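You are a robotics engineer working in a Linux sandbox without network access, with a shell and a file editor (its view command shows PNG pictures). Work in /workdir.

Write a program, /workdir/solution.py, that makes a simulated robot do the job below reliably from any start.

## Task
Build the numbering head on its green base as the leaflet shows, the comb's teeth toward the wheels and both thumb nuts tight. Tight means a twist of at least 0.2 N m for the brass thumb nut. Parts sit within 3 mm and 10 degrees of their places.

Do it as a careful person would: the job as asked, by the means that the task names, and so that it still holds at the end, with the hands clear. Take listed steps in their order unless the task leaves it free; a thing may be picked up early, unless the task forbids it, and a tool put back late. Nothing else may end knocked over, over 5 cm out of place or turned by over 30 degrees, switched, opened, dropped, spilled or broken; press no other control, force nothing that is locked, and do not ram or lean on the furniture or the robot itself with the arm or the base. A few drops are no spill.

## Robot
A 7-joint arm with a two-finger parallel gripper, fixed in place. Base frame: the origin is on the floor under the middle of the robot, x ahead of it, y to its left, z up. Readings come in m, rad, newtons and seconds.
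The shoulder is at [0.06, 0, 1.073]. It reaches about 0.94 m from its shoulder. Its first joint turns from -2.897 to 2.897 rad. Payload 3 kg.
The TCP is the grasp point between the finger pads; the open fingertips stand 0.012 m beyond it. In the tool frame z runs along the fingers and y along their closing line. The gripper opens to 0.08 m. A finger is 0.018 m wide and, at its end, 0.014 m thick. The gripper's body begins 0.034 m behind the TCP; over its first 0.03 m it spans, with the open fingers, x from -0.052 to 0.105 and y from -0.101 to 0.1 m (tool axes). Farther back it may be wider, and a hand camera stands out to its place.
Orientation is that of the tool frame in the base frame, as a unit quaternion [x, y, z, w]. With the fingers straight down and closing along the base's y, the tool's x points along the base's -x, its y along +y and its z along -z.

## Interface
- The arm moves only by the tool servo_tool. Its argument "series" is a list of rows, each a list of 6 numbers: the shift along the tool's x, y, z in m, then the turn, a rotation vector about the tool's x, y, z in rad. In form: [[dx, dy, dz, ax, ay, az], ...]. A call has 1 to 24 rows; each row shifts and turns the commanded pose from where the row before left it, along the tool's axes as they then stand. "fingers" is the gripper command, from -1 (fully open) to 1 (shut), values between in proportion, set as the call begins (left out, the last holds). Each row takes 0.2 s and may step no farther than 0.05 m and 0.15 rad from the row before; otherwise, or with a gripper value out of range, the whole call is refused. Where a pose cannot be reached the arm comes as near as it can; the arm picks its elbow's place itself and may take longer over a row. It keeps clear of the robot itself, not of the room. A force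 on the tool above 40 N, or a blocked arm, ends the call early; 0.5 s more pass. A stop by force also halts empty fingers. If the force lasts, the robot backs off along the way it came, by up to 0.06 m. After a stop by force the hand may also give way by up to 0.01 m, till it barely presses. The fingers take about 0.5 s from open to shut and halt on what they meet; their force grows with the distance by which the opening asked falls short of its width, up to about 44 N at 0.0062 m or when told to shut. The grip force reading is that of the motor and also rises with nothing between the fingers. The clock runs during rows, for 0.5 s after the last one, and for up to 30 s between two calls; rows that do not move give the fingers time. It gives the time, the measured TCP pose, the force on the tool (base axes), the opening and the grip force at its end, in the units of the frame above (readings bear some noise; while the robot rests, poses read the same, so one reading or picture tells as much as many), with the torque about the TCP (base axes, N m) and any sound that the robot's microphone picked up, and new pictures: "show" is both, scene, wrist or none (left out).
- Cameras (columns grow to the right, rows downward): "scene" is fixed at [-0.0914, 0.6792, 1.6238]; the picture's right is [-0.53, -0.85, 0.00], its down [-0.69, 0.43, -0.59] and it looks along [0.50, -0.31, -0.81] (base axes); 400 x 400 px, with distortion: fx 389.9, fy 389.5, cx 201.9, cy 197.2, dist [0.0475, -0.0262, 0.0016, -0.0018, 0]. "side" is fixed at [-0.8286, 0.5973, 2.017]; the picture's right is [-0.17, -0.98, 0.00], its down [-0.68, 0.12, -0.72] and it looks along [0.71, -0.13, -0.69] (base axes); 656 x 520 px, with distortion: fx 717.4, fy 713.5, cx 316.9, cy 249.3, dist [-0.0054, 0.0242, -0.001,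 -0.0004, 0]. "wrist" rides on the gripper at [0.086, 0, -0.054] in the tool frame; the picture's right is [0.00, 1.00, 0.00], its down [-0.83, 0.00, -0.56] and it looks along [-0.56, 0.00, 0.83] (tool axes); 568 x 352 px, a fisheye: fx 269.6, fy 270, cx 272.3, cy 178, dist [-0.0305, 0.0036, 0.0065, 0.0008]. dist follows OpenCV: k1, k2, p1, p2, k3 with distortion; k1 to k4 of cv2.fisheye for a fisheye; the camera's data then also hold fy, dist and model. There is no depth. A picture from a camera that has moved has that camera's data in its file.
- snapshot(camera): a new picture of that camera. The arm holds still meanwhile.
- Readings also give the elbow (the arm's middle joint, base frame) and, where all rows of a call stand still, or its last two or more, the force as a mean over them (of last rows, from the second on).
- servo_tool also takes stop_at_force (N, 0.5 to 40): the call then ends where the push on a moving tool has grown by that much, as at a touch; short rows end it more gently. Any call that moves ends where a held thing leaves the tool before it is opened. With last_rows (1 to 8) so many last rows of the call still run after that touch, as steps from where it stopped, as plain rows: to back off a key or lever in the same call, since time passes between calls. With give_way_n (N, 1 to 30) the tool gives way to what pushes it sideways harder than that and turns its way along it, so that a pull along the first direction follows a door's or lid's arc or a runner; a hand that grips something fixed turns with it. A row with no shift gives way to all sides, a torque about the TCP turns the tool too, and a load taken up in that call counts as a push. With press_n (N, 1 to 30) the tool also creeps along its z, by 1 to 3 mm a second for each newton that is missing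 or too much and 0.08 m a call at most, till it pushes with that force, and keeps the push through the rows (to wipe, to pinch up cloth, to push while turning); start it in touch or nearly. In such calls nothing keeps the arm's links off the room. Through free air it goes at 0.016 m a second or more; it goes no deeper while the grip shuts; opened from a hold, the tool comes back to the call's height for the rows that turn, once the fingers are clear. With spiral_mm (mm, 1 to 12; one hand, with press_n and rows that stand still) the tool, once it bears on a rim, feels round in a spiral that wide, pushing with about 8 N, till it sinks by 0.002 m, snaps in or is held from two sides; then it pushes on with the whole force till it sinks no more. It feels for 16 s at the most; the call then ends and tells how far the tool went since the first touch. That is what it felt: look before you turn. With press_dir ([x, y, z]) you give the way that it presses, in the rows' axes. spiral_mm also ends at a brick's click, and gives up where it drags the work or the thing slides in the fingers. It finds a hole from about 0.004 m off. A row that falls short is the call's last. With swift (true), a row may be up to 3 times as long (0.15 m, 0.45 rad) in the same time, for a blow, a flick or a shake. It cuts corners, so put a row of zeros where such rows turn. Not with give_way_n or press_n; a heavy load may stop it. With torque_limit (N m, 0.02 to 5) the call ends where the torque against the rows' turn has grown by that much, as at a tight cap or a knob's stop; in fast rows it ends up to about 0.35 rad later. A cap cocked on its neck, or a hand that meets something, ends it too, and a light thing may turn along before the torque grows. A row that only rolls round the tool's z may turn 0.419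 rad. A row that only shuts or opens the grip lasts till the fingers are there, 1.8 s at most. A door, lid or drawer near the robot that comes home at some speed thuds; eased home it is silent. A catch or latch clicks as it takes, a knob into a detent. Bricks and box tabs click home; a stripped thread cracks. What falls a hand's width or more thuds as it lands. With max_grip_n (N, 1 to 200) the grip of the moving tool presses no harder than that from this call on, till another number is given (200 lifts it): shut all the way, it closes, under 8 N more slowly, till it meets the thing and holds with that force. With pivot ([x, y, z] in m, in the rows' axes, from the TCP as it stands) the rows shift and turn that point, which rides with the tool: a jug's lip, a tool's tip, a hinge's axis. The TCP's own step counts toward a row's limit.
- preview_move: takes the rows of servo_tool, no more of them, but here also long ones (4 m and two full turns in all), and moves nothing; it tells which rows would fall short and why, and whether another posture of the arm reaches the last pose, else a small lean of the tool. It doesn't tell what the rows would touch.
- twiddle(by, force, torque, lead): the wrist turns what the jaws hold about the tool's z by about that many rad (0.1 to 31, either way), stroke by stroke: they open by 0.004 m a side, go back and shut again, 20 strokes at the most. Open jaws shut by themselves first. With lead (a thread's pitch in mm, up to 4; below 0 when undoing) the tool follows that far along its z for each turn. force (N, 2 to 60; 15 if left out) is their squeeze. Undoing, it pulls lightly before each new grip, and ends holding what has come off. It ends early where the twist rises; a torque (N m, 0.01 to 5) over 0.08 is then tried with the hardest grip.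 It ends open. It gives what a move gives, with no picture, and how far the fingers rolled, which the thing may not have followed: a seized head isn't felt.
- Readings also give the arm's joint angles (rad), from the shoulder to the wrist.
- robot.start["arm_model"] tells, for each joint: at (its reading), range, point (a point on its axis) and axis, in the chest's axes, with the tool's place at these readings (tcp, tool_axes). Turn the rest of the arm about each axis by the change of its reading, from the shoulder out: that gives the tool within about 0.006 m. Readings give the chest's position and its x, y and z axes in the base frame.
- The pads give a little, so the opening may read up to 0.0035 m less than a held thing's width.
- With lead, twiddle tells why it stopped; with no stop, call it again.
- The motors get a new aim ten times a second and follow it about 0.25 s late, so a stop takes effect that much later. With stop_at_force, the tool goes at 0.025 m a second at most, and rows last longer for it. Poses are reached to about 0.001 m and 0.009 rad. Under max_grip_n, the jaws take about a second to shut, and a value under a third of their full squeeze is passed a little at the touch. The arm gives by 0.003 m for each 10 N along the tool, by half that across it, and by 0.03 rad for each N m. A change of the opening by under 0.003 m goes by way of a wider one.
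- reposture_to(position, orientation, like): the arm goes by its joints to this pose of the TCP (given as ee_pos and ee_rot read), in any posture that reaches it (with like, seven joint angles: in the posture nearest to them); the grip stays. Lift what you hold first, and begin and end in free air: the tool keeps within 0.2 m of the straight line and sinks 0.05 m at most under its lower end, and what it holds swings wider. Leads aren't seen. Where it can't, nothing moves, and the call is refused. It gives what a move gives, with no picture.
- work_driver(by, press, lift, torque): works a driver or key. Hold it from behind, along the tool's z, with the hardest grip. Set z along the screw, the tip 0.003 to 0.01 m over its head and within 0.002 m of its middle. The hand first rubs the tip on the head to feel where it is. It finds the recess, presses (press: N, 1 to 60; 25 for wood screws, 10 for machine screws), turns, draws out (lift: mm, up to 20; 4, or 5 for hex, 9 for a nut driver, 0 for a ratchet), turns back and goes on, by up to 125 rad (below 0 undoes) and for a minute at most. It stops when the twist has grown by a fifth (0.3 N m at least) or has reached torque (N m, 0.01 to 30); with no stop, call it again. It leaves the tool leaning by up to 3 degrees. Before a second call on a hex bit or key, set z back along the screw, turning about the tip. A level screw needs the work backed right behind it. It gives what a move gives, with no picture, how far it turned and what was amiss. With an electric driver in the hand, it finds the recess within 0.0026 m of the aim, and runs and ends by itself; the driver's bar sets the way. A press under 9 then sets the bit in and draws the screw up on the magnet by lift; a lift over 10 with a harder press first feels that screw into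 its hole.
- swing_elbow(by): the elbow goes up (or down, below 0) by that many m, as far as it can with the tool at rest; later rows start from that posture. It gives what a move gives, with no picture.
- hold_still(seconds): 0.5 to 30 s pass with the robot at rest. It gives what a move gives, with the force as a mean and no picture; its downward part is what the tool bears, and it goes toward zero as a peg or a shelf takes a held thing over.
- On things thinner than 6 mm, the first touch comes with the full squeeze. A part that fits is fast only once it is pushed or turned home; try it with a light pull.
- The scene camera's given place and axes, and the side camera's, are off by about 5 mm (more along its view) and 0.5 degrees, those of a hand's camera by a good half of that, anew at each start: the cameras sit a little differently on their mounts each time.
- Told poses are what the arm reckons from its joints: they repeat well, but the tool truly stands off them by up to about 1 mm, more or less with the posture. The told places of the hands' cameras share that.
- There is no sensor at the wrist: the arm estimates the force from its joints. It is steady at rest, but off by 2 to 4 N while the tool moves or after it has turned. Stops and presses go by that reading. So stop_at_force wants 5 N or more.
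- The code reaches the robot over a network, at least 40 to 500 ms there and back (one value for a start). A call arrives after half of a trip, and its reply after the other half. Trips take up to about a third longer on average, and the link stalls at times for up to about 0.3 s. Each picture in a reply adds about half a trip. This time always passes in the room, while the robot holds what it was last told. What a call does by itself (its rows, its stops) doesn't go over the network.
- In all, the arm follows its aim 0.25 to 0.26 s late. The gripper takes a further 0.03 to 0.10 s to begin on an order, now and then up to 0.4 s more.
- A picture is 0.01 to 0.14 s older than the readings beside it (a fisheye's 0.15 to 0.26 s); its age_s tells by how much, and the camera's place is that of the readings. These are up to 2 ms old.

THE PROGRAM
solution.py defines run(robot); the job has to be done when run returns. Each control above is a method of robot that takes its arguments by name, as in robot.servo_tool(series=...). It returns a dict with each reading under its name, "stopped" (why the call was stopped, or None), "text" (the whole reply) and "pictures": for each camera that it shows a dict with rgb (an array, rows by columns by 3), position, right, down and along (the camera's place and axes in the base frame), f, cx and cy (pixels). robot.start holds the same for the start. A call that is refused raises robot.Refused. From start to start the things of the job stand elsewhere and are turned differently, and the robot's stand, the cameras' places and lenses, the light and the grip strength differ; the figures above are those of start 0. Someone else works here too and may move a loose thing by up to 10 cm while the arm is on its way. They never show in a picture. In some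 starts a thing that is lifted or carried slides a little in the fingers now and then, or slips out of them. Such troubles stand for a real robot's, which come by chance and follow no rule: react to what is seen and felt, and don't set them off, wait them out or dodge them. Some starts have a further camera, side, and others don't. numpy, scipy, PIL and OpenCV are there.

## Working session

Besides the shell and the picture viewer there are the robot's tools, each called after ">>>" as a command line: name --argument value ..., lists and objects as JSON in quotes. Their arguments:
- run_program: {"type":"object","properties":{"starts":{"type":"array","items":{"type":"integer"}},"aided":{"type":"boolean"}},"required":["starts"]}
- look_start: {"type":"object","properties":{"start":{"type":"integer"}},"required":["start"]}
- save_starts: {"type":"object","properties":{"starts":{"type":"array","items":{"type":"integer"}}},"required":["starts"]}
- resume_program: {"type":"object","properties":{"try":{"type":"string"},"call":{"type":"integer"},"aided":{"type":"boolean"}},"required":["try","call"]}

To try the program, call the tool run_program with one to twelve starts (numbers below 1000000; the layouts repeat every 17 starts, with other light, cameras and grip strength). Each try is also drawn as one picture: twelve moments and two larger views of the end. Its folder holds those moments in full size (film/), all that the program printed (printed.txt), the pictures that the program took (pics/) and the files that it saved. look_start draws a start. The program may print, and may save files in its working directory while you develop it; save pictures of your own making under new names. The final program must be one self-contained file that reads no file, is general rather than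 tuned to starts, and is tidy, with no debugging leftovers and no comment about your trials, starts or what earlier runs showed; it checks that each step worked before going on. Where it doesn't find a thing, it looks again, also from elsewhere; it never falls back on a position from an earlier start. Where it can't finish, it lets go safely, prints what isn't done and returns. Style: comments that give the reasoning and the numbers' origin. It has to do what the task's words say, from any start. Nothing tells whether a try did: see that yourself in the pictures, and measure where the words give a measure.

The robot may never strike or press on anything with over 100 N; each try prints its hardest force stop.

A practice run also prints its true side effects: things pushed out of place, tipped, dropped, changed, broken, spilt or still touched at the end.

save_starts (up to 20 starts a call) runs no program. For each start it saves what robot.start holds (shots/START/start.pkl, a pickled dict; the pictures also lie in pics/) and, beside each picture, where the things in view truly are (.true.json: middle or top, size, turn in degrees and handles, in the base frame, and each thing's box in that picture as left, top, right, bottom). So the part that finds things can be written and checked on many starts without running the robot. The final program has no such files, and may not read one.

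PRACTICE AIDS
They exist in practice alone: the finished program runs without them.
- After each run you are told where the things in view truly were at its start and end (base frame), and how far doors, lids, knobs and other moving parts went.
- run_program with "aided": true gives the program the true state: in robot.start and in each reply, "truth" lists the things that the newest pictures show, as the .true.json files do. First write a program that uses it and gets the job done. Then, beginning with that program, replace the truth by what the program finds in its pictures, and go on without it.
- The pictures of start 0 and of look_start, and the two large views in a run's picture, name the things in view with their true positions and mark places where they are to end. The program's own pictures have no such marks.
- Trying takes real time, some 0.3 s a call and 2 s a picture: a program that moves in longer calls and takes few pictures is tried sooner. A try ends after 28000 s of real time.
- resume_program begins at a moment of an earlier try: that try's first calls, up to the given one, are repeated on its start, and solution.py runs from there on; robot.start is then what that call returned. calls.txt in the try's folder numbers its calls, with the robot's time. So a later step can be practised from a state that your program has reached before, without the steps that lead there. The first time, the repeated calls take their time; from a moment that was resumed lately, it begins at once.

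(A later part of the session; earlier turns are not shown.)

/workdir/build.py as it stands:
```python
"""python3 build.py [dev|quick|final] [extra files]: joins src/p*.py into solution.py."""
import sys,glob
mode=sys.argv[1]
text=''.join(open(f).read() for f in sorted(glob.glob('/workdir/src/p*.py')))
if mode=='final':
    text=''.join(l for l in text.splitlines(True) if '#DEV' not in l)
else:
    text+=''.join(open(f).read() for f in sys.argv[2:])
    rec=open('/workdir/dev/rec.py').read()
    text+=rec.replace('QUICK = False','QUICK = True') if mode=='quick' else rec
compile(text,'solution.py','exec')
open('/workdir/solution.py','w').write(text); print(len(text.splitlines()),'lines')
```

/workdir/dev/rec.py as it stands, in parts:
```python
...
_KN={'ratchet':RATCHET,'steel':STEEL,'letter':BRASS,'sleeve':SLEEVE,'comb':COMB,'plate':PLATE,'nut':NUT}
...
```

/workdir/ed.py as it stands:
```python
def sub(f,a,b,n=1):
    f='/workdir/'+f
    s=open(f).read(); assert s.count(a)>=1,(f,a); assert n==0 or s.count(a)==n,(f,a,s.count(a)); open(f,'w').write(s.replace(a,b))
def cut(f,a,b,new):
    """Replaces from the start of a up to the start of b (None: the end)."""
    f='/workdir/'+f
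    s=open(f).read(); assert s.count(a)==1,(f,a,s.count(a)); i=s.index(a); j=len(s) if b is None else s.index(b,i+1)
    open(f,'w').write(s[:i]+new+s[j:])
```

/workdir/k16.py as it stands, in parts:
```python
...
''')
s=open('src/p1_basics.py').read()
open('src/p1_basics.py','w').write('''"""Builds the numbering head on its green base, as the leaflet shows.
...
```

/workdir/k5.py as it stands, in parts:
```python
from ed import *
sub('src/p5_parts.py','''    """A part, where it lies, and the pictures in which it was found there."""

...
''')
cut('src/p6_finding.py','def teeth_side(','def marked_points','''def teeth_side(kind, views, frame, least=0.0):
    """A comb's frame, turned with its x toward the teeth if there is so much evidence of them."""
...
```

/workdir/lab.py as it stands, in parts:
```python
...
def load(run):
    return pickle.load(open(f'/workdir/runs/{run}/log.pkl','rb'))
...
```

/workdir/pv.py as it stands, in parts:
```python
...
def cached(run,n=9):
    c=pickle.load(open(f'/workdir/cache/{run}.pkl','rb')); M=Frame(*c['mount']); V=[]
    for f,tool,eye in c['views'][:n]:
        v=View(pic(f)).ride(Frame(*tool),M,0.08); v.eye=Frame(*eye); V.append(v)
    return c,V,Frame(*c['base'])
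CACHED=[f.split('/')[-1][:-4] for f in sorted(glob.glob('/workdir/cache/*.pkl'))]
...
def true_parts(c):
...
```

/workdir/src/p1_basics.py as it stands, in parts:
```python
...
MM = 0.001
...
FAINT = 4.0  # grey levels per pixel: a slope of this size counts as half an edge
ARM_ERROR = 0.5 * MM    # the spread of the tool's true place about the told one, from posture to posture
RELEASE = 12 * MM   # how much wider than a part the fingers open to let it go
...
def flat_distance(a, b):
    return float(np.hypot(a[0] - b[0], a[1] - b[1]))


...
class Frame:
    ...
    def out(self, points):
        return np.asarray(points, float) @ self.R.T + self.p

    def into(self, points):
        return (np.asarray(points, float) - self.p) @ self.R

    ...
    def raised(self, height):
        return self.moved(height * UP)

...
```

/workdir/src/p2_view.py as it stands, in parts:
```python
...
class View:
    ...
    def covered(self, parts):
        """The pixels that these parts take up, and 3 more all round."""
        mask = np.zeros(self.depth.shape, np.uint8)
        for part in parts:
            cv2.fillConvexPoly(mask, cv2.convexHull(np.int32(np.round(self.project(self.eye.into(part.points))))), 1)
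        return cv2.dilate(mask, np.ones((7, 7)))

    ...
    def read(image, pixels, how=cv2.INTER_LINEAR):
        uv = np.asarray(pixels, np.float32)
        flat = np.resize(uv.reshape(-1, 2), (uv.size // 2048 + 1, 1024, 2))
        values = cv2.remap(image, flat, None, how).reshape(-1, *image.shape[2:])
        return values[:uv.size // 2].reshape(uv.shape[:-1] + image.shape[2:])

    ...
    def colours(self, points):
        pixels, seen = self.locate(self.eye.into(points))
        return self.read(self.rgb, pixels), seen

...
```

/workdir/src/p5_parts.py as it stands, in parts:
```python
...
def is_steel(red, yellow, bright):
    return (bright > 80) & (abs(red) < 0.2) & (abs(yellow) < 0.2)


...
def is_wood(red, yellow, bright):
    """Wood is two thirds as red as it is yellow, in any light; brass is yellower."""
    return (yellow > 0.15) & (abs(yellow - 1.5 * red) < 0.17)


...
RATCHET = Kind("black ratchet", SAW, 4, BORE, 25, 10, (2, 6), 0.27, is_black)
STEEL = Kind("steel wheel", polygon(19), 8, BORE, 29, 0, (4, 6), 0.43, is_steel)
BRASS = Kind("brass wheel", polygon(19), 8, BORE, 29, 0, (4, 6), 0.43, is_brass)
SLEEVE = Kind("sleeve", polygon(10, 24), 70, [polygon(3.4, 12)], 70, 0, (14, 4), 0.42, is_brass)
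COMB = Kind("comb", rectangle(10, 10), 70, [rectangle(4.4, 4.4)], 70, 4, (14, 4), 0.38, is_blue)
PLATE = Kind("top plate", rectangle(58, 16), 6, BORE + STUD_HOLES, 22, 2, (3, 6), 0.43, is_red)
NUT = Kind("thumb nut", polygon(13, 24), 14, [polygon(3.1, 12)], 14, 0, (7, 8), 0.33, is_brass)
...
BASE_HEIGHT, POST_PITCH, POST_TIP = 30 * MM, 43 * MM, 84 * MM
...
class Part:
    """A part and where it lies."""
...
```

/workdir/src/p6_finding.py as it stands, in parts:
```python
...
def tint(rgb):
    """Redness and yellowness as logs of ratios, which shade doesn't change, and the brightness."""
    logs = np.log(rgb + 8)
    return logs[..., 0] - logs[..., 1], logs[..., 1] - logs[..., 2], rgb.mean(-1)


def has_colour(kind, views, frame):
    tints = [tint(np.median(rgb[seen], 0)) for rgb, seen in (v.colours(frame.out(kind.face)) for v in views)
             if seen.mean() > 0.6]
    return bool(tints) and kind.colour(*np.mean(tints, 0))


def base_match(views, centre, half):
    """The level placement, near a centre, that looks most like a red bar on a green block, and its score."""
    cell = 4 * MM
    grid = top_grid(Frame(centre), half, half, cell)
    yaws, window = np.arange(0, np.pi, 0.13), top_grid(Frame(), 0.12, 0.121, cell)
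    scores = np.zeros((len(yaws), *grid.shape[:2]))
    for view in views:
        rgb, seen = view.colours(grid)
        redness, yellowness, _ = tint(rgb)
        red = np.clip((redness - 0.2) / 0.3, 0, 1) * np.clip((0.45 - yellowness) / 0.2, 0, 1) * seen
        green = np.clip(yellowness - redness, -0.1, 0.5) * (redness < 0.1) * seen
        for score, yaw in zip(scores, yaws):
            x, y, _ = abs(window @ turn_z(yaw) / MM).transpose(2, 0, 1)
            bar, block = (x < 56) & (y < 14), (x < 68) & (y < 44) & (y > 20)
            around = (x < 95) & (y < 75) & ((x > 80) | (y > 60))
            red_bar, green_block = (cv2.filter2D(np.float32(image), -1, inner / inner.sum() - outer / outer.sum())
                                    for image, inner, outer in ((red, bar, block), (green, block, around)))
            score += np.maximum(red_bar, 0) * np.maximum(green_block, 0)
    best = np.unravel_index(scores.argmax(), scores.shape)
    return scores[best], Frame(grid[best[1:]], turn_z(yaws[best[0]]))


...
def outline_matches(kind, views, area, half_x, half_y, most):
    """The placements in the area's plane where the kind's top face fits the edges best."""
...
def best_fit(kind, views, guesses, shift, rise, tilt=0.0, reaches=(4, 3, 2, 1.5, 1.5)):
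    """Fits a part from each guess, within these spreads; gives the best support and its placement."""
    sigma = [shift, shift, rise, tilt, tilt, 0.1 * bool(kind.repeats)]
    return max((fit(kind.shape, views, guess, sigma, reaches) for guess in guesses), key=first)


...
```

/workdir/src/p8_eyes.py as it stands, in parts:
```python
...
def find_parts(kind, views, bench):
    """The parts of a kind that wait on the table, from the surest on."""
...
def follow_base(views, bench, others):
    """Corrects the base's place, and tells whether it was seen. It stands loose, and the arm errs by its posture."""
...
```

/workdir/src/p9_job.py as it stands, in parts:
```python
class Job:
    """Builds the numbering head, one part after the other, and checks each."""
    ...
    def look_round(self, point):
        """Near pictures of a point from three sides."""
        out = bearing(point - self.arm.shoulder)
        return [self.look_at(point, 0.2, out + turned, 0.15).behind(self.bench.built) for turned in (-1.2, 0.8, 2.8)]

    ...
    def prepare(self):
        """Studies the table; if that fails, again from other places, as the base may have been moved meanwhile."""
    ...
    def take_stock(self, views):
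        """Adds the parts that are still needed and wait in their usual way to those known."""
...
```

View /workdir/view/a.png

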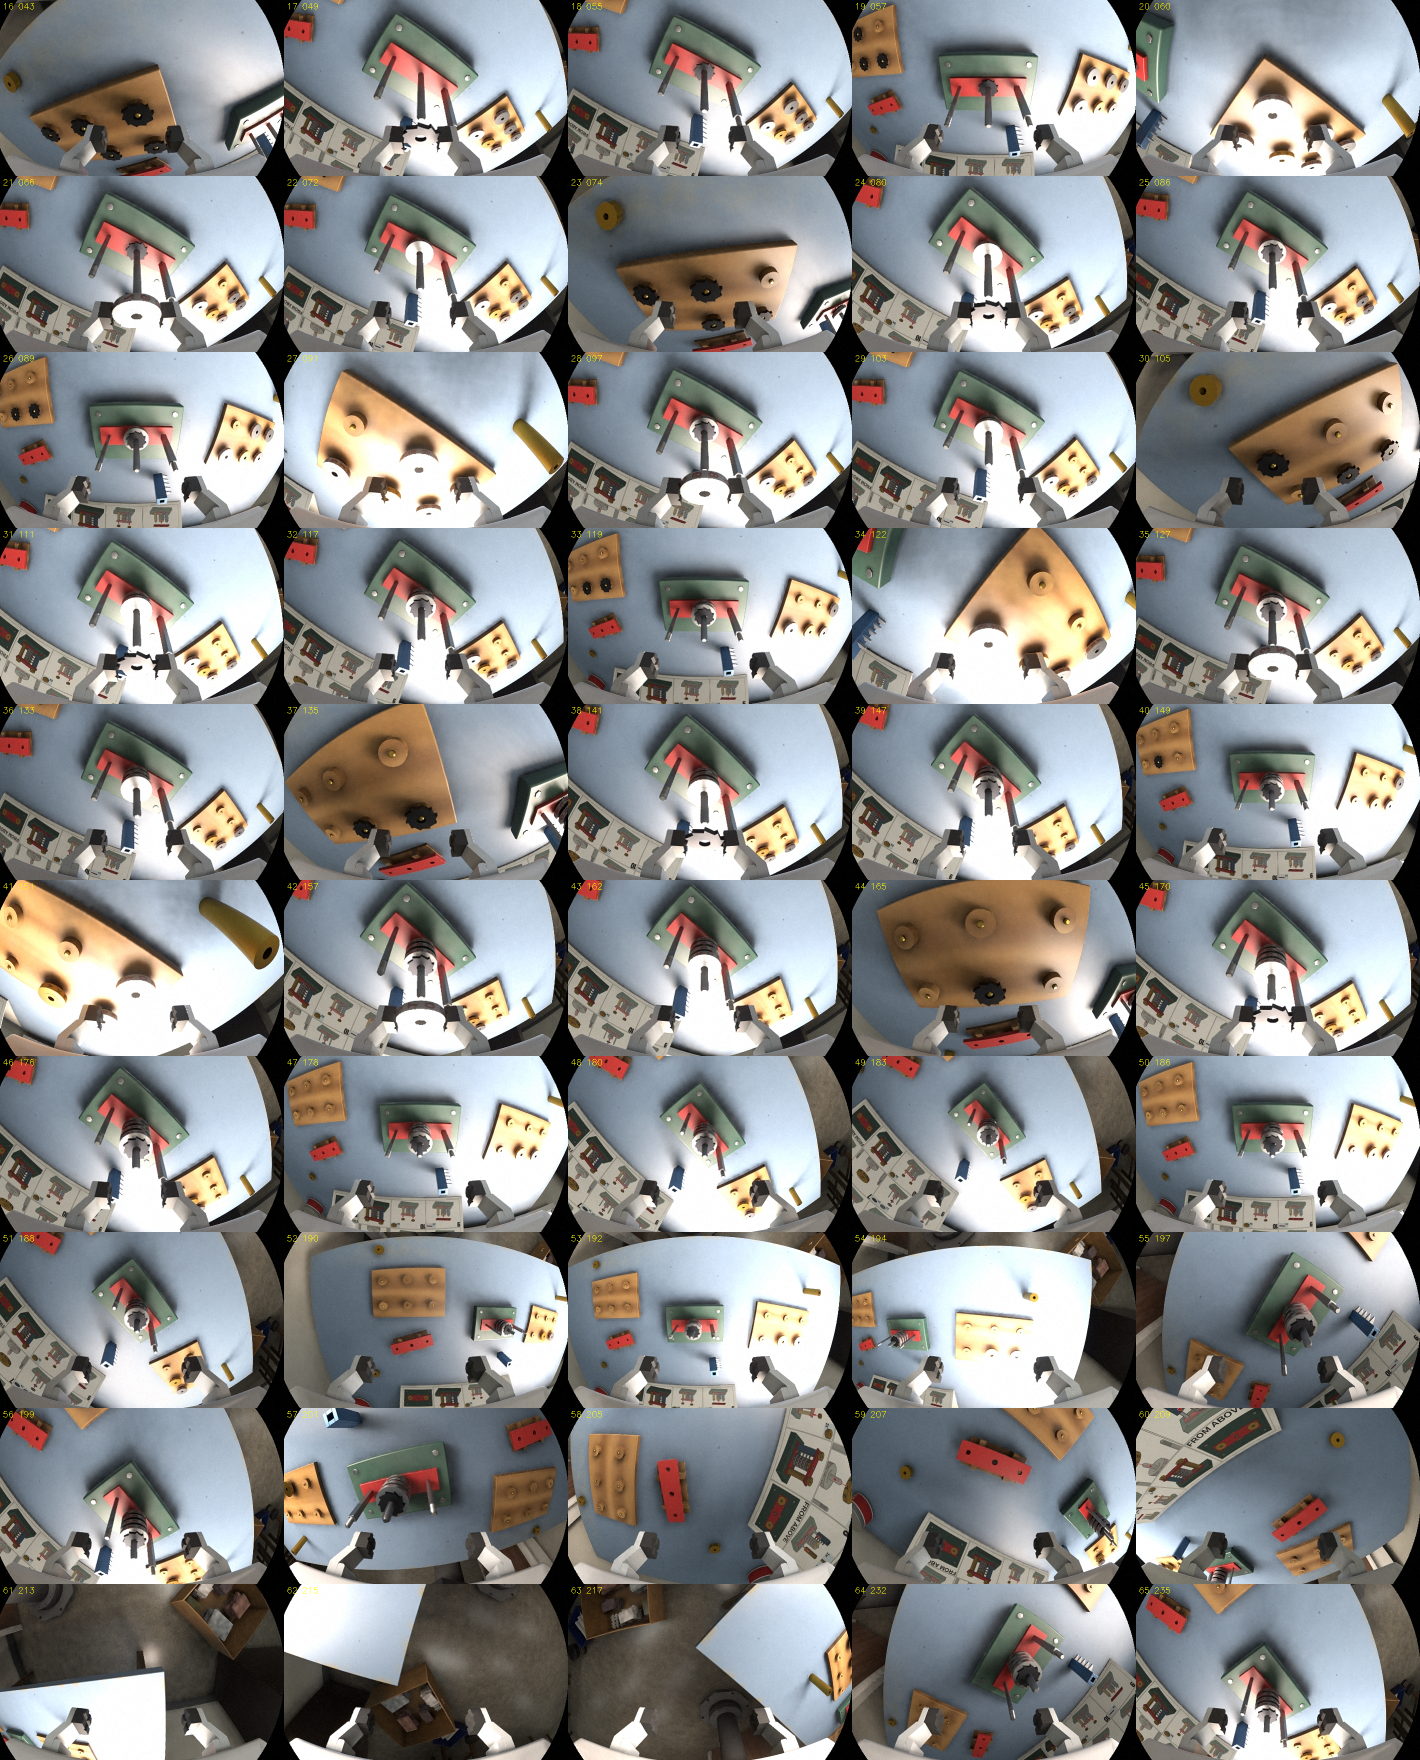

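```bash
cd /workdir; cat > g6.py <<'E'
from pv import *
R={}
for run in CACHED:
    c,V,B=cached(run); P=true_parts(c)
    for p in P:
        for name,W in (('ov',V[1:4]),('all',V)):
            t=[tint(np.median(rgb[seen],0)) for rgb,seen in (v.colours(p.frame.out(p.kind.face)) for v in W) if seen.mean()>0.6]
            if t: R.setdefault((p.kind.name,name),[]).append((*min(t,key=lambda a:a[2]),int(run[9:])))
for k,v in sorted(R.items()):
    v=np.array(v); print(k,len(v),'red',np.percentile(v[:,0],(0,2,98,100)),'yel',np.percentile(v[:,1],(0,2,98,100)),'br',np.percentile(v[:,2],(0,2,50,98,100)).round(),v[v[:,2].argmax(),3])
E
python3 g6.py
```

```text
('black ratchet', 'all') 160 red [-0.04 -0.02  0.17  0.22] yel [-0.1  -0.07  0.19  0.26] br [16. 17. 25. 36. 38.] 180.0
('black ratchet', 'ov') 160 red [-0.02 -0.01  0.2   0.22] yel [-0.06 -0.06  0.23  0.29] br [16. 18. 28. 39. 42.] 180.0
('brass wheel', 'all') 32 red [0.19 0.2  0.33 0.34] yel [0.48 0.56 0.9  0.91] br [ 54.  58.  80. 127. 138.] 1006.0
('brass wheel', 'ov') 32 red [0.07 0.15 0.32 0.33] yel [0.41 0.52 0.86 0.86] br [ 62.  66.  91. 197. 216.] 1014.0
('comb', 'all') 32 red [-0.49 -0.48 -0.18 -0.14] yel [-0.47 -0.44 -0.17 -0.15] br [30. 32. 47. 92. 93.] 172.0
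('comb', 'ov') 32 red [-0.49 -0.48 -0.22 -0.19] yel [-0.47 -0.44 -0.19 -0.16] br [ 30.  33.  56. 101. 104.] 1005.0
('sleeve', 'all') 32 red [0.05 0.06 0.2  0.24] yel [0.38 0.39 0.8  0.8 ] br [ 30.  34.  52. 110. 127.] 194.0
('sleeve', 'ov') 32 red [0.06 0.06 0.2  0.21] yel [0.49 0.49 0.73 0.75] br [ 35.  41.  57. 120. 137.] 194.0
('steel wheel', 'all') 160 red [-0.08 -0.05  0.08  0.1 ] yel [-0.09 -0.07  0.08  0.11] br [ 72.  79. 115. 163. 175.] 1014.0
('steel wheel', 'ov') 160 red [-0.08 -0.05  0.09  0.12] yel [-0.09 -0.05  0.11  0.14] br [ 78.  85. 125. 218. 239.] 1006.0
('thumb nut', 'all') 64 red [-0.24  0.05  0.3   0.31] yel [0.19 0.23 0.98 1.03] br [35. 39. 63. 83. 92.] 1009.0
('thumb nut', 'ov') 64 red [0.05 0.12 0.28 0.29] yel [0.17 0.2  0.98 0.99] br [ 51.  52.  71. 110. 115.] 184.0
('top plate', 'all') 32 red [0.75 0.81 1.06 1.07] yel [-0.03 -0.02  0.11  0.14] br [ 48.  50.  70. 100. 101.] 180.0
('top plate', 'ov') 32 red [0.69 0.78 1.04 1.05] yel [-0.03 -0.02  0.1   0.12] br [ 63.  64.  85. 108. 115.] 1013.0
```

```bash
cd /workdir; cat > g7.py <<'E'
from pv import *
for run in CACHED:
    c,V,B=cached(run); P=true_parts(c)
    p=[p for p in P if p.kind is BRASS][0]
    s=''
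    for v in V:
        rgb,seen=v.colours(p.frame.out(p.kind.face))
        if seen.mean()>0.6:
            t=tint(np.median(rgb[seen],0)); s+=' %4.2f/%3.0f'%(t[1],t[2])
        else: s+='     -   '
    print(run[9:].ljust(4),s,' white',[int(np.percentile(v.rgb.mean(2),99.5)) for v in V[:4]])
E
python3 g7.py
```

```text
170   0.88/103 0.80/ 71 0.92/ 93 0.97/113     -    0.89/ 97 0.81/ 74 0.77/ 78     -     white [211, 175, 195, 203]
180   0.90/129 0.82/ 90 0.93/115 0.97/172     -    0.89/114 0.75/107 0.78/ 95     -     white [243, 214, 231, 239]
185   0.90/137 0.77/100 0.90/132 0.24/221     -    0.90/103 0.71/126 0.71/102     -     white [238, 255, 255, 245]
186   0.88/ 99 0.82/ 77 0.92/ 99 0.92/122     -    0.91/102 0.79/ 77 0.75/ 90     -     white [225, 221, 230, 242]
171   0.64/180 0.65/103 0.67/178 0.37/200     -    0.82/115 0.49/160 0.71/ 73     -     white [224, 204, 215, 220]
172   0.53/218 0.72/114 0.83/185 0.94/152     -    0.85/129 0.01/254 0.72/ 78     -     white [255, 253, 255, 255]
173   0.85/120 0.77/ 80 0.88/108 0.94/155     -    0.88/ 93 0.52/132 0.73/ 71 0.81/ 61  white [217, 197, 196, 226]
174   0.80/128 0.68/103 0.81/129 0.87/148     -    0.83/104 0.28/230 0.68/ 79 0.81/ 89  white [236, 210, 202, 254]
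175   0.88/106 0.78/ 87 0.89/ 99 0.95/108     -    0.85/104 0.67/ 84 0.69/ 93     -     white [247, 246, 238, 236]
176   0.86/135 0.77/ 97 0.89/141 0.96/140     -    0.89/103 0.50/186 0.72/ 86 0.83/ 82  white [218, 213, 223, 223]
177   0.15/243 0.60/170 0.17/241 0.61/210     -    0.68/193 0.00/255 0.65/127 0.75/100  white [254, 254, 255, 255]
178   0.85/118 0.76/ 80 0.88/111 0.87/157     -    0.89/ 92 0.63/120 0.69/ 82     -     white [236, 227, 238, 246]
179   0.95/ 98 0.86/ 92 0.99/110 1.02/146     -    0.96/129 0.91/ 83     -    0.76/144  white [210, 210, 217, 220]
181   0.56/217 0.64/148 0.44/224 0.62/208     -    0.78/174 0.25/235 0.63/111 0.74/107  white [255, 238, 254, 255]
182   0.62/181 0.58/ 90 0.67/149 0.03/252     -    0.73/114 0.30/199 0.48/ 80     -     white [247, 222, 246, 255]
183   0.94/ 83 0.81/ 69 0.92/ 87 0.95/103     -    0.91/ 85 0.70/ 98 0.76/ 68     -     white [235, 248, 243, 249]
184   0.92/110 0.84/ 84 0.97/110 1.01/140     -    0.94/108 0.87/103 0.81/ 81     -     white [209, 196, 205, 202]
188   0.49/221 0.73/121 0.60/207 0.31/214     -    0.92/146 0.46/196 0.79/ 84     -     white [255, 220, 243, 232]
191   0.86/131 0.71/102 0.86/125 0.05/250     -    0.85/ 95 0.50/171 0.63/ 91 0.81/ 84  white [255, 255, 255, 255]
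194   0.84/119 0.72/ 77 0.82/123 0.94/133     -    0.83/ 85 0.03/252 0.69/ 64     -     white [255, 255, 255, 255]
1003  0.93/140 0.86/ 82 0.95/110 0.99/172     -    0.93/103 0.76/ 98 0.77/ 92     -     white [254, 198, 231, 253]
1004  0.58/174 0.68/102 0.69/185 0.35/213     -    0.83/128 0.47/169 0.70/ 80     -     white [209, 208, 222, 232]
1005  0.85/ 96 0.80/ 75 0.89/ 92 0.94/125     -    0.89/ 86 0.64/130 0.72/ 73     -     white [250, 252, 255, 254]
1006  0.05/250 0.59/186 0.01/254 0.01/250     -    0.55/216 0.00/254 0.61/138     -     white [255, 255, 255, 253]
1007  0.89/117 0.76/ 76 0.89/115 0.92/127     -    0.88/ 94 0.52/159 0.73/ 66 0.89/ 54  white [180, 170, 191, 201]
1008  0.80/147 0.69/ 89 0.84/135 0.56/199     -    0.81/100 0.61/116 0.66/ 91     -     white [239, 245, 255, 239]
1009  0.73/162 0.71/112 0.83/167 0.36/221     -    0.83/131 0.42/190 0.67/ 91 0.79/ 83  white [240, 238, 248, 240]
1010  0.77/161 0.70/112 0.80/143 0.80/172     -    0.79/116 0.46/154 0.68/ 84 0.75/ 80  white [214, 207, 187, 208]
1011  0.89/ 90 0.81/ 62 0.90/ 84 0.96/137     -    0.89/ 74 0.71/102 0.68/ 61     -     white [252, 237, 242, 236]
1012  0.78/ 99 0.67/ 85 0.82/ 83 0.90/ 99     -    0.85/ 92 0.67/ 76     -    0.66/117  white [255, 255, 236, 231]
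1013  0.77/172 0.74/100 0.89/169 0.81/200     -    0.86/103 0.72/159 0.73/ 79     -     white [244, 255, 255, 255]
1014  0.02/254 0.41/216 0.00/254 0.20/239     -    0.21/238 0.01/253 0.48/156 0.71/121  white [255, 254, 255, 255]
```

```bash
cd /workdir; cat > g8.py <<'E'
from pv import *
R={}
for run in CACHED[int(sys.argv[1])::2]:
    c,V,B=cached(run); P=true_parts(c); views=V[1:4]
    for kind in (RATCHET,STEEL,SLEEVE,COMB,PLATE,NUT):
        true=[p for p in P if p.kind is kind or (kind is STEEL and p.kind is BRASS)]
        for guess in outline_matches(kind, views, B.raised(kind.rests - BASE_HEIGHT), 0.55, 0.4, 14):
            score, frame = best_fit(kind, views, [guess], 2 * MM, MM, reaches=(3, 2, 1.5))
            if (abs(B.into(frame.p)[:2]) < (0.075, 0.05)).all(): continue
            d=[np.linalg.norm(frame.p-p.frame.p) for p in true]
            t=[tint(np.median(rgb[seen],0)) for rgb,seen in (v.colours(frame.out(kind.face)) for v in views) if seen.mean()>0.6]
            R.setdefault(kind.name,[]).append((run,score,min(d,default=1)<0.005,t,frame.p,frame.R))
pickle.dump(R,open(f'cand{sys.argv[1]}.pkl','wb'))
E
python3 g8.py 0 & python3 g8.py 1; wait
cat > g9.py <<'E'
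from pv import *
A,Bb=[pickle.load(open(f'cand{i}.pkl','rb')) for i in (0,1)]
for kind in (RATCHET,STEEL,BRASS,SLEEVE,COMB,PLATE,NUT):
    n='steel wheel' if kind is BRASS else kind.name
    R=A[n]+Bb[n]
    def col(t):
        t=[x for x in t if x[2]<190]
        return None if not t else bool(kind.colour(*np.median(t,0)))
    T=[r for r in R if r[2]]; F=[r for r in R if not r[2]]
    print(kind.name,kind.least,'true',len(T),np.sort([r[1] for r in T])[:6],'colour',[sum(col(r[3]) is v for r in T) for v in (True,False,None)],'\n    false w colour',np.sort([r[1] for r in F if col(r[3])])[::-1][:6],'washed',np.sort([r[1] for r in F if col(r[3]) is None and r[3]])[::-1][:6])
E
python3 g9.py
```

```text
black ratchet 0.27 true 160 [0.32 0.32 0.33 0.33 0.34 0.34] colour [160, 0, 0] 
    false w colour [0.28 0.28 0.28 0.27 0.27 0.27] washed [0.14]
steel wheel 0.43 true 192 [0.52 0.52 0.52 0.56 0.56 0.56] colour [153, 31, 8] 
    false w colour [0.24 0.23 0.22 0.2  0.19 0.19] washed []
brass wheel 0.43 true 192 [0.52 0.52 0.52 0.56 0.56 0.56] colour [31, 153, 8] 
    false w colour [0.33 0.33 0.33 0.32 0.32 0.32] washed []
sleeve 0.42 true 32 [0.74 0.76 0.78 0.79 0.81 0.82] colour [32, 0, 0] 
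    false w colour [0.33 0.32 0.3  0.3  0.27 0.27] washed [0.42 0.4  0.39 0.11]
comb 0.38 true 29 [0.46 0.6  0.61 0.61 0.61 0.62] colour [29, 0, 0] 
    false w colour [0.39 0.39 0.35 0.34 0.33 0.31] washed [0.4  0.34 0.11 0.11 0.1 ]
top plate 0.43 true 32 [0.64 0.64 0.64 0.64 0.64 0.64] colour [32, 0, 0] 
    false w colour [0.45 0.44 0.43 0.43 0.42 0.42] washed [0.22]
thumb nut 0.33 true 64 [0.54 0.63 0.63 0.64 0.65 0.65] colour [64, 0, 0] 
    false w colour [0.51 0.49 0.49 0.45 0.42 0.39] washed [0.34 0.31 0.3  0.25 0.24 0.24]
```

```bash
cd /workdir; cat > e26.py <<'E'
from ed import *
cut('src/p6_finding.py','def has_colour(','def base_match(','''def face_tints(kind, views, frame):
    """A part's tint in each picture that shows its face."""
    samples = [view.colours(frame.out(kind.face)) for view in views]
    return np.reshape([tint(np.median(rgb[seen], 0)) for rgb, seen in samples if seen.mean() > 0.6], (-1, 3))


def has_colour(kind, views, frame):
    """Glare only adds white, so the darkest picture tells the brightness, and washed-out ones tell nothing."""
    tints = face_tints(kind, views, frame)
    tints = tints[tints[:, 2] < WASHED_OUT]
    return len(tints) > 0 and kind.colour(*np.median(tints[:, :2], 0), tints[:, 2].min())


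''')
sub('src/p1_basics.py','ARM_ERROR =','WASHED_OUT = 190    # the grey level above which glare may take so much of brass\'s colour that it passes for steel\nARM_ERROR =')
sub('src/p5_parts.py','return (bright > 80) & (abs(red)','return (bright > 60) & (abs(red)')
E
python3 e26.py; sed -n 38,56p src/p8_eyes.py; grep -n "def take_stock" -A22 src/p9_job.py; grep -n "def find_on_post" -A24 src/p9_job.py; sed -n 1,36p src/p6b_strays.py; cat dev/t12.py dev/t13.py dev/resume.py
```

```text
    for i, view in enumerate(views):
        view.eye = view.tool.moved(x[12 + 3 * i:15 + 3 * i]) @ arm.mount
    return base.nudged(x)


def find_parts(kind, views, bench):
    """The parts of a kind that wait on the table, from the surest on."""
    found = []
    for guess in outline_matches(kind, views, bench.base.raised(kind.rests - BASE_HEIGHT), 0.55, 0.4, 14):
        score, frame = best_fit(kind, views, [guess], 2 * MM, MM, reaches=(3, 2, 1.5))
        on_base = (abs(bench.base.into(frame.p)[:2]) < (0.075, 0.05)).all()
        if score > 0.28 and not on_base and has_colour(kind, views, frame):
            found.append((score, Part(kind, teeth_side(kind, views, frame))))
    LOG('  found', kind.name, np.array(sorted(-s for s, _ in found)))  #DEV
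    return [part for _, part in sorted(found, key=first, reverse=True)]


def follow_base(views, bench, others):
    """Corrects the base's place, and tells whether it was seen. It stands loose, and the arm errs by its posture."""
126:    def take_stock(self, views):
127-        """Adds the parts that are still needed and wait in their usual way to those known."""
128-        bench, needed, before = self.bench, [kind for kind, _ in self.steps], len(self.bench.loose)
129-        for kind in dict.fromkeys(needed):
130-            known = [part for part in bench.loose if part.kind is kind]
131-            if len(known) < needed.count(kind):
132-                found = [new for new in find_parts(kind, views, bench)
133-                         if all(flat_distance(old.middle, new.middle) > 0.02 for old in bench.loose)]
134-                found = found[:needed.count(kind) - len(known)]
135-                bench.loose += sorted(found, key=lambda part: flat_distance(part.middle, self.arm.shoulder))
136-        # From afar, the comb's teeth are faint or hidden behind it.
137-        for comb in [part for part in bench.loose[before:] if part.kind is COMB]:
138-            near = self.look_round(comb.middle)
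139-            _, frame = best_fit(COMB, near, [comb.frame], 3 * MM, MM, reaches=(6, 4, 3, 2, 1.5))
140-            comb.frame = teeth_side(COMB, near, frame)
141-        STOCK(bench)  #DEV
142-
143-    def find_base_again(self, views):
144-        """Follows the base in overview pictures, also where it has been moved a long way."""
145-        bench, before = self.bench, self.bench.base
146-        if not follow_base(views, bench, []):
147-            _, base = base_match(views, before.p, 0.2)
148-            bench.move_base(base.spun(np.pi * (base.R[:, 0] @ before.R[:, 0] < 0)))
512:    def find_on_post(self, kind):
513-        """Looks for a part on its post, from its seat up; None if two more looks from other sides don't show it."""
514-        bench = self.bench
515-        for turned in (None, 0.0, 0.9):
516-            if turned is None:
517-                view = self.arm.look()
518-            else:
519-                view = self.look_at(self.goal.p, 0.2, facing_outward(self.arm, bench.base) + turned, 0.1)
520-            follow_base([view], bench, [Part(kind, self.goal)])
521-            seated = [self.goal.spun(spin) for spin in kind.spins()] if kind is RATCHET else [self.goal]
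522-            heights = np.arange(0, bench.tips + kind.height - self.goal.p[2], 3 * MM)
523-            for rises in (heights[:4 if kind is NUT else 1], heights):
524-                guesses = [frame.raised(rise) for frame in seated for rise in rises]
525-                score, frame = best_fit(kind, [view], guesses, 0.5 * MM, 1.5 * MM, reaches=(3, 2, 1.5, 1.5))
526-                LOG(' seat sup %.2f' % score, (frame.p - self.goal.p) * 1e3, has_colour(kind, [view], frame), ERR(kind, frame), 't', self.arm.now["t"])  #DEV
527-                NOTE('seat', kind.name, frame, self.arm.mount)  #DEV
528-                if score > kind.least and has_colour(kind, [view], frame):
529-                    return frame
530-        return None
531-
532-    def check_teeth(self, frame):
533-        """The comb's frame on its post, seen from that end of the base: teeth that miss the wheels show there."""
534-        base, out = self.bench.base, facing_outward(self.arm, self.bench.base)
535-        view = self.look_at(Part(COMB, frame).middle, 0.2, out + 1.2 * np.sign(wrap(bearing(-base.R[:, 0]) - out)), 0)
536-        view = view.behind(self.bench.built)


def novelty(kind, old, new, gone):
    """Where (0 to 1) a picture shows the kind's colour and differs from an older one from the same pose.

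    The parts that have gone since are painted out of the older one first, with their shadows."""
    before = cv2.inpaint(np.uint8(old.rgb), cv2.dilate(old.covered(gone), np.ones((9, 9))), 3, cv2.INPAINT_TELEA)
    before, after = (cv2.blur(np.float32(rgb), (3, 3)) for rgb in (before, new.rgb))
    change = np.log((after + 20) / (before + 20))
    # The exposure differs from picture to picture. Grain and soft shadows make up to 0.08 of a change.
    change = abs(change - np.median(change[new.depth > 1], 0)).max(2)
    shown = np.float32(np.clip(change / 0.1 - 0.8, 0, 1) * (kind.colour(*tint(after)) & ~is_wood(*tint(after))))
    return cv2.morphologyEx(shown, cv2.MORPH_OPEN, np.ones((3, 3)))


def new_spots(kind, views, novelties, bench):
    """The places within reach, up to 50 mm over the table, that are new in all pictures that see them.

    The likeliest comes first. Where known parts show, a picture tells nothing."""
    cell, shown, count = 4 * MM, 1, 0
    levels = np.arange(3, 50, 6) * MM - BASE_HEIGHT
    grid = np.array([top_grid(bench.base.raised(level), 0.6, 0.4, cell) for level in levels])
    for view, new in zip(views, novelties):
        pixels, seen = view.locate(view.eye.into(grid))
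        seen &= view.read(view.covered(bench.built + bench.loose), pixels, cv2.INTER_NEAREST) == 0
        shown, count = shown * np.where(seen, 0.1 + 0.9 * view.read(new, pixels), 1), count + seen
    shown = np.float32((shown ** (1 / np.maximum(count, 1)) - 0.1) * np.minimum(count / 2, 1))
    spread = 0.6 * max(kind.radius, kind.height / 2) / cell
    scores = np.array([cv2.GaussianBlur(layer, (0, 0), spread) for layer in shown])
    best = scores.max(0)
    peaks = np.argwhere((best > 0.05) & (best == cv2.dilate(best, np.ones((11, 11)))))
    spots = [grid[scores[:, i, j].argmax(), i, j] for i, j in sorted(peaks, key=lambda at: -best[tuple(at)])]
    LOG('  spots', np.sort(best[tuple(peaks.T)])[::-1][:6])  #DEV
    return [spot for spot in spots if 0.25 < flat_distance(spot, bench.arm.shoulder) < 0.9]




def run(robot):
    job = restore(robot, '028_start177', 265)
    REC.base = job.bench.base.p
    job.bench.loose = [p for p in job.bench.loose if p.kind is not COMB]
    f = job.check_teeth(job.find_on_post(COMB))
    LOG('dot', f.R[:, 0] @ job.goal.R[:, 0])
    job.bench.loose.insert(0, Part(COMB, f))
    job.install(COMB)
    job.withdraw()


def run(robot):
    log, _ = _pickle.load(open('/workdir/runs/030_start182/log.pkl', 'rb'))
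    rows = log[89][1]['series']
    def say(r): print(r['t'], r['ee_pos'], r['wrist_force'], r['torque'], r['opening'], (r['stopped'] or '')[:60])
    def where():
        r = robot.snapshot(camera='scene'); print([(t['centre'], t['yaw'], t['tilt']) for t in r['truth'] if 'ratchet' in t['name'] and t['centre'][2] < 0.755])
    say(robot.start)
    for row in rows[:7]:
        say(robot.servo_tool(series=[row], press_n=4, press_dir=[0, 0, 1]))
    say(robot.servo_tool(series=[[0, 0, -0.02, 0, 0, 0]] * 4)); where()


def restore(robot, run, call):
    """A Job as it stood at the start of the step that holds this call of an earlier try."""
    log, notes = _pickle.load(open(f'/workdir/runs/{run}/log.pkl', 'rb'))
    s = [n for n in notes if n[1] == 'state' and n[0] <= call][-1][2]
    live, robot.start = robot.start, log[0][2]
    job = Job(robot)
    robot.log[0] = log[0]
    arm = job.arm
    arm.mount = Frame(*s['mount'])
    arm.take_over(live if 'ee_pos' in live else [r for _, _, r in log[:call + 1] if 'ee_pos' in r][-1])
    b = job.bench = Bench.__new__(Bench)
    b.arm, b.base, b.fixed, b.failed = arm, Frame(*s['base']), s['fixed'], []
    b.table, b.tips = b.base.p[2] - BASE_HEIGHT, b.base.p[2] + POST_TIP
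    kinds = {k.name: k for k, _ in STEPS}
    idx = [i for i, c in enumerate(log) if c[0] == 'snapshot'][1:4]
    job.first_views = [View(log[i][2]['pictures']['wrist']).ride(Frame(log[i-1][2]['ee_pos'], Rotation.from_quat(log[i-1][2]['ee_rot']).as_matrix()), arm.mount, 0.08) for i in idx]
    b.loose = [Part(kinds[n], Frame(*f)) for n, f in s['loose']]
    job.first_parts = [Part(kinds[n], Frame(*f)) for n, f in s['first']]
    job.overviews = 1
    job.steps = STEPS[16 - s['steps']:]
    b.built = [Part(k, b.base @ p) for k, p in STEPS[:16 - s['steps']]]
    return job
```

```bash
cd /workdir; cat > e27.py <<'E'
from ed import *
cut('src/p8_eyes.py','def find_parts(','def follow_base(','''def find_shapes(kind, views, bench):
    """What has the shape of this kind and lies as it does when it waits, from the surest on."""
    guesses = outline_matches(kind, views, bench.base.raised(kind.rests - BASE_HEIGHT), 0.55, 0.4, 14)
    fits = sorted((best_fit(kind, views, [guess], 2 * MM, MM, reaches=(3, 2, 1.5)) for guess in guesses), key=first)
    LOG('  found', kind.name, np.array([s for s, _ in fits[::-1]]))  #DEV
    return [Part(kind, frame) for score, frame in reversed(fits)
            if score > kind.least + 0.02 and (abs(bench.base.into(frame.p)[:2]) > (0.075, 0.05)).any()]


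''')
cut('src/p9_job.py','    def take_stock(','        # From afar, the comb','''    def take_stock(self, views):
        """Adds the parts that are still needed and wait in their usual way to those known."""
        bench, needed, before = self.bench, [kind for kind, _ in self.steps], len(self.bench.loose)
        for_colour = list(views)
        for kind in dict.fromkeys(needed):
            found, missing = [], needed.count(kind) - sum(part.kind is kind for part in bench.loose)
            for new in find_shapes(kind, views, bench) if missing > 0 else []:
                if len(found) < missing and all(flat_distance(old.middle, new.middle) > 0.02 for old in bench.loose):
                    # Only their colour tells the wheels apart. Glare hides it from some sides, never from all.
                    tints = face_tints(kind, for_colour, new.frame)
                    if len(tints) and tints[:, 2].min() >= WASHED_OUT:
                        for_colour += self.look_round(new.middle)
                    if has_colour(kind, for_colour, new.frame):
                        found.append(new)
            bench.loose += sorted(found, key=lambda part: flat_distance(part.middle, self.arm.shoulder))
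''')
sub('src/p9_job.py','''"""Looks for a part on its post, from its seat up; None if two more looks from other sides don't show it."""
        bench = self.bench
        for turned in (None, 0.0, 0.9):''','''"""Looks for a part on its post, from its seat up; None if no look shows it.

        In glare even a ratchet looks grey, so the further looks go round to the opposite side."""
        bench = self.bench
        for turned in (None, 0.0, -1.0, 2.4):''')
sub('src/p6b_strays.py','''    shown = np.float32(np.clip(change / 0.1 - 0.8, 0, 1) * (kind.colour(*tint(after)) & ~is_wood(*tint(after))))
''','''    coloured = (kind.colour(*tint(after)) | (after.mean(2) > WASHED_OUT)) & ~is_wood(*tint(after))
    shown = np.float32(np.clip(change / 0.1 - 0.8, 0, 1) * coloured)
''')
sub('src/p6b_strays.py','''Where (0 to 1) a picture shows the kind's colour and''','''Where (0 to 1) a picture may show the kind's colour and''')
sub('src/p6b_strays.py','''Where known parts show, a picture tells nothing."""''','''Where known parts show, or glare has burnt it out, a picture tells nothing."""''')
sub('src/p6b_strays.py','''view.read(view.covered(bench.built + bench.loose), pixels, cv2.INTER_NEAREST) == 0''','''view.read(view.covered(bench.built + bench.loose) | view.burnt, pixels, cv2.INTER_NEAREST) == 0''')
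E
python3 e27.py; grep -n find_parts src/* dev/* | head; cat r12.py | head -30; ls k*.py r*.py; grep -l new_spots *.py
```

```text
"""Offline: the whole chain of rearrangements for each recorded drop, with ideal physics."""
exec(open('/workdir/r6.py').read().split("def verdict")[0])
def chain(job,part):
    b=job.bench; out=[]; kind=part.kind
    def pick(part,goal):
        p=job.plan(part,goal)
        if p:
            job.load=p[1]; job.p=p; b.loose.remove(part)
            if b.is_on_post(goal): out.append('direct(%.2f)'%np.arcsin(p[0].R[2,0]))
        return bool(p)
    def set_down(spot):
        ld=job.load; pose=b.release(ld,spot)[1]; f=pose@ld.frame; q=Part(ld.kind,f); drop=q.points[:,2].min()-b.table
        tilt=np.arccos(np.clip(f.R[2,2],-1,1)); want=0 if tilt<1.2 else np.pi/2 if tilt<2.2 else np.pi
        R=turn(unit(np.cross(UP,f.R[:,2]))*(want-tilt))@f.R
        if ld.kind.flat_sides and want==np.pi/2:
            k=np.argmax(abs(R[2,:2])); R=turn(swing(R[:,k],UP*np.sign(R[2,k])))@R
        q=Part(ld.kind,Frame(q.middle+R[:,2]*ld.kind.height/2,R)); q.frame=q.frame.raised(b.table-q.points[:,2].min())
        if not ld.kind.repeats: q.frame=q.frame.spun(bearing(q.frame.R[2]))
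        out.append('%s>%.0f(%.2f,%.2f,d%.0f)'%('' if ld.kind is kind else ld.kind.name,np.degrees(tilt),np.arcsin(job.p[0].R[2,0]),np.arcsin(pose.R[2,0]),drop*1e3))
        b.loose.insert(0,q); job.load=None
    def drag(part):
        p=b.plan_drag(part)
        if p: out.append('drag'); part.frame=part.frame.moved(0.7*p[1])
        return bool(p)
    job.pick,job.set_down,job.drag=pick,set_down,drag
    try: job.fetch(kind)
    except Trouble as e: out.append('FAIL')
    return ' '.join(out)
def one(a):
    i,run,name,f=a; kind=KINDS[name]; job,part=setup(run,kind,Frame(*f[:2])); t0=time.process_time()
k1.py
k10.py
k11.py
k12.py
k13.py
k14.py
k15.py
k16.py
k17.py
k18.py
k2.py
k3.py
k4.py
k5.py
k6.py
k7.py
k8.py
k9.py
r1.py
r10.py
r11.py
r12.py
r2.py
r3.py
r4.py
r5.py
r6.py
r7.py
r8.py
r9.py
d4.py
e20.py
k18.py
r4.py
solution.py
```

```bash
cd /workdir; cat > e28.py <<'E'
from ed import *
sub('src/p9_job.py','''        for_colour = list(views)
        for kind in dict.fromkeys(needed):
            found, missing = [], needed.count(kind) - sum(part.kind is kind for part in bench.loose)
''','''        for kind in dict.fromkeys(needed):
            missing = needed.count(kind) - sum(part.kind is kind for part in bench.loose)
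            found, for_colour = [], list(views)
''')
E
python3 e28.py; cat > dev/t14.py <<'E'


def run(robot):
    job = Job(robot)
    job.prepare()
    T = {}
    for _, _, r in robot.log:
        for t in r.get('truth') or []: T[t['name'], round(t['centre'][0], 2), round(t['centre'][1], 2)] = t
    robot.truth = list(T.values())
    bad = []
    for p in job.bench.loose:
        c = [t for t in T.values() if any(n in t['name'] and k is p.kind for n, k in _KN.items())]
        d = min(np.linalg.norm(p.middle - t['centre']) for t in c)
        if d > 0.004 + 0.006 * (p.kind is COMB): bad.append((p.kind.name, round(d, 3)))
    print(len(job.bench.loose), 'bad', bad, 'looks', sum(c[0] == 'snapshot' for c in robot.log), 'burnt', [round(float(v.burnt.mean()), 2) for v in job.first_views],
          'ratchet', max(face_tints(RATCHET, job.first_views, p.frame)[:, 2].max() for p in job.bench.loose if p.kind is RATCHET).round())
E
python3 build.py dev dev/t14.py
```

```text
1941 lines
```

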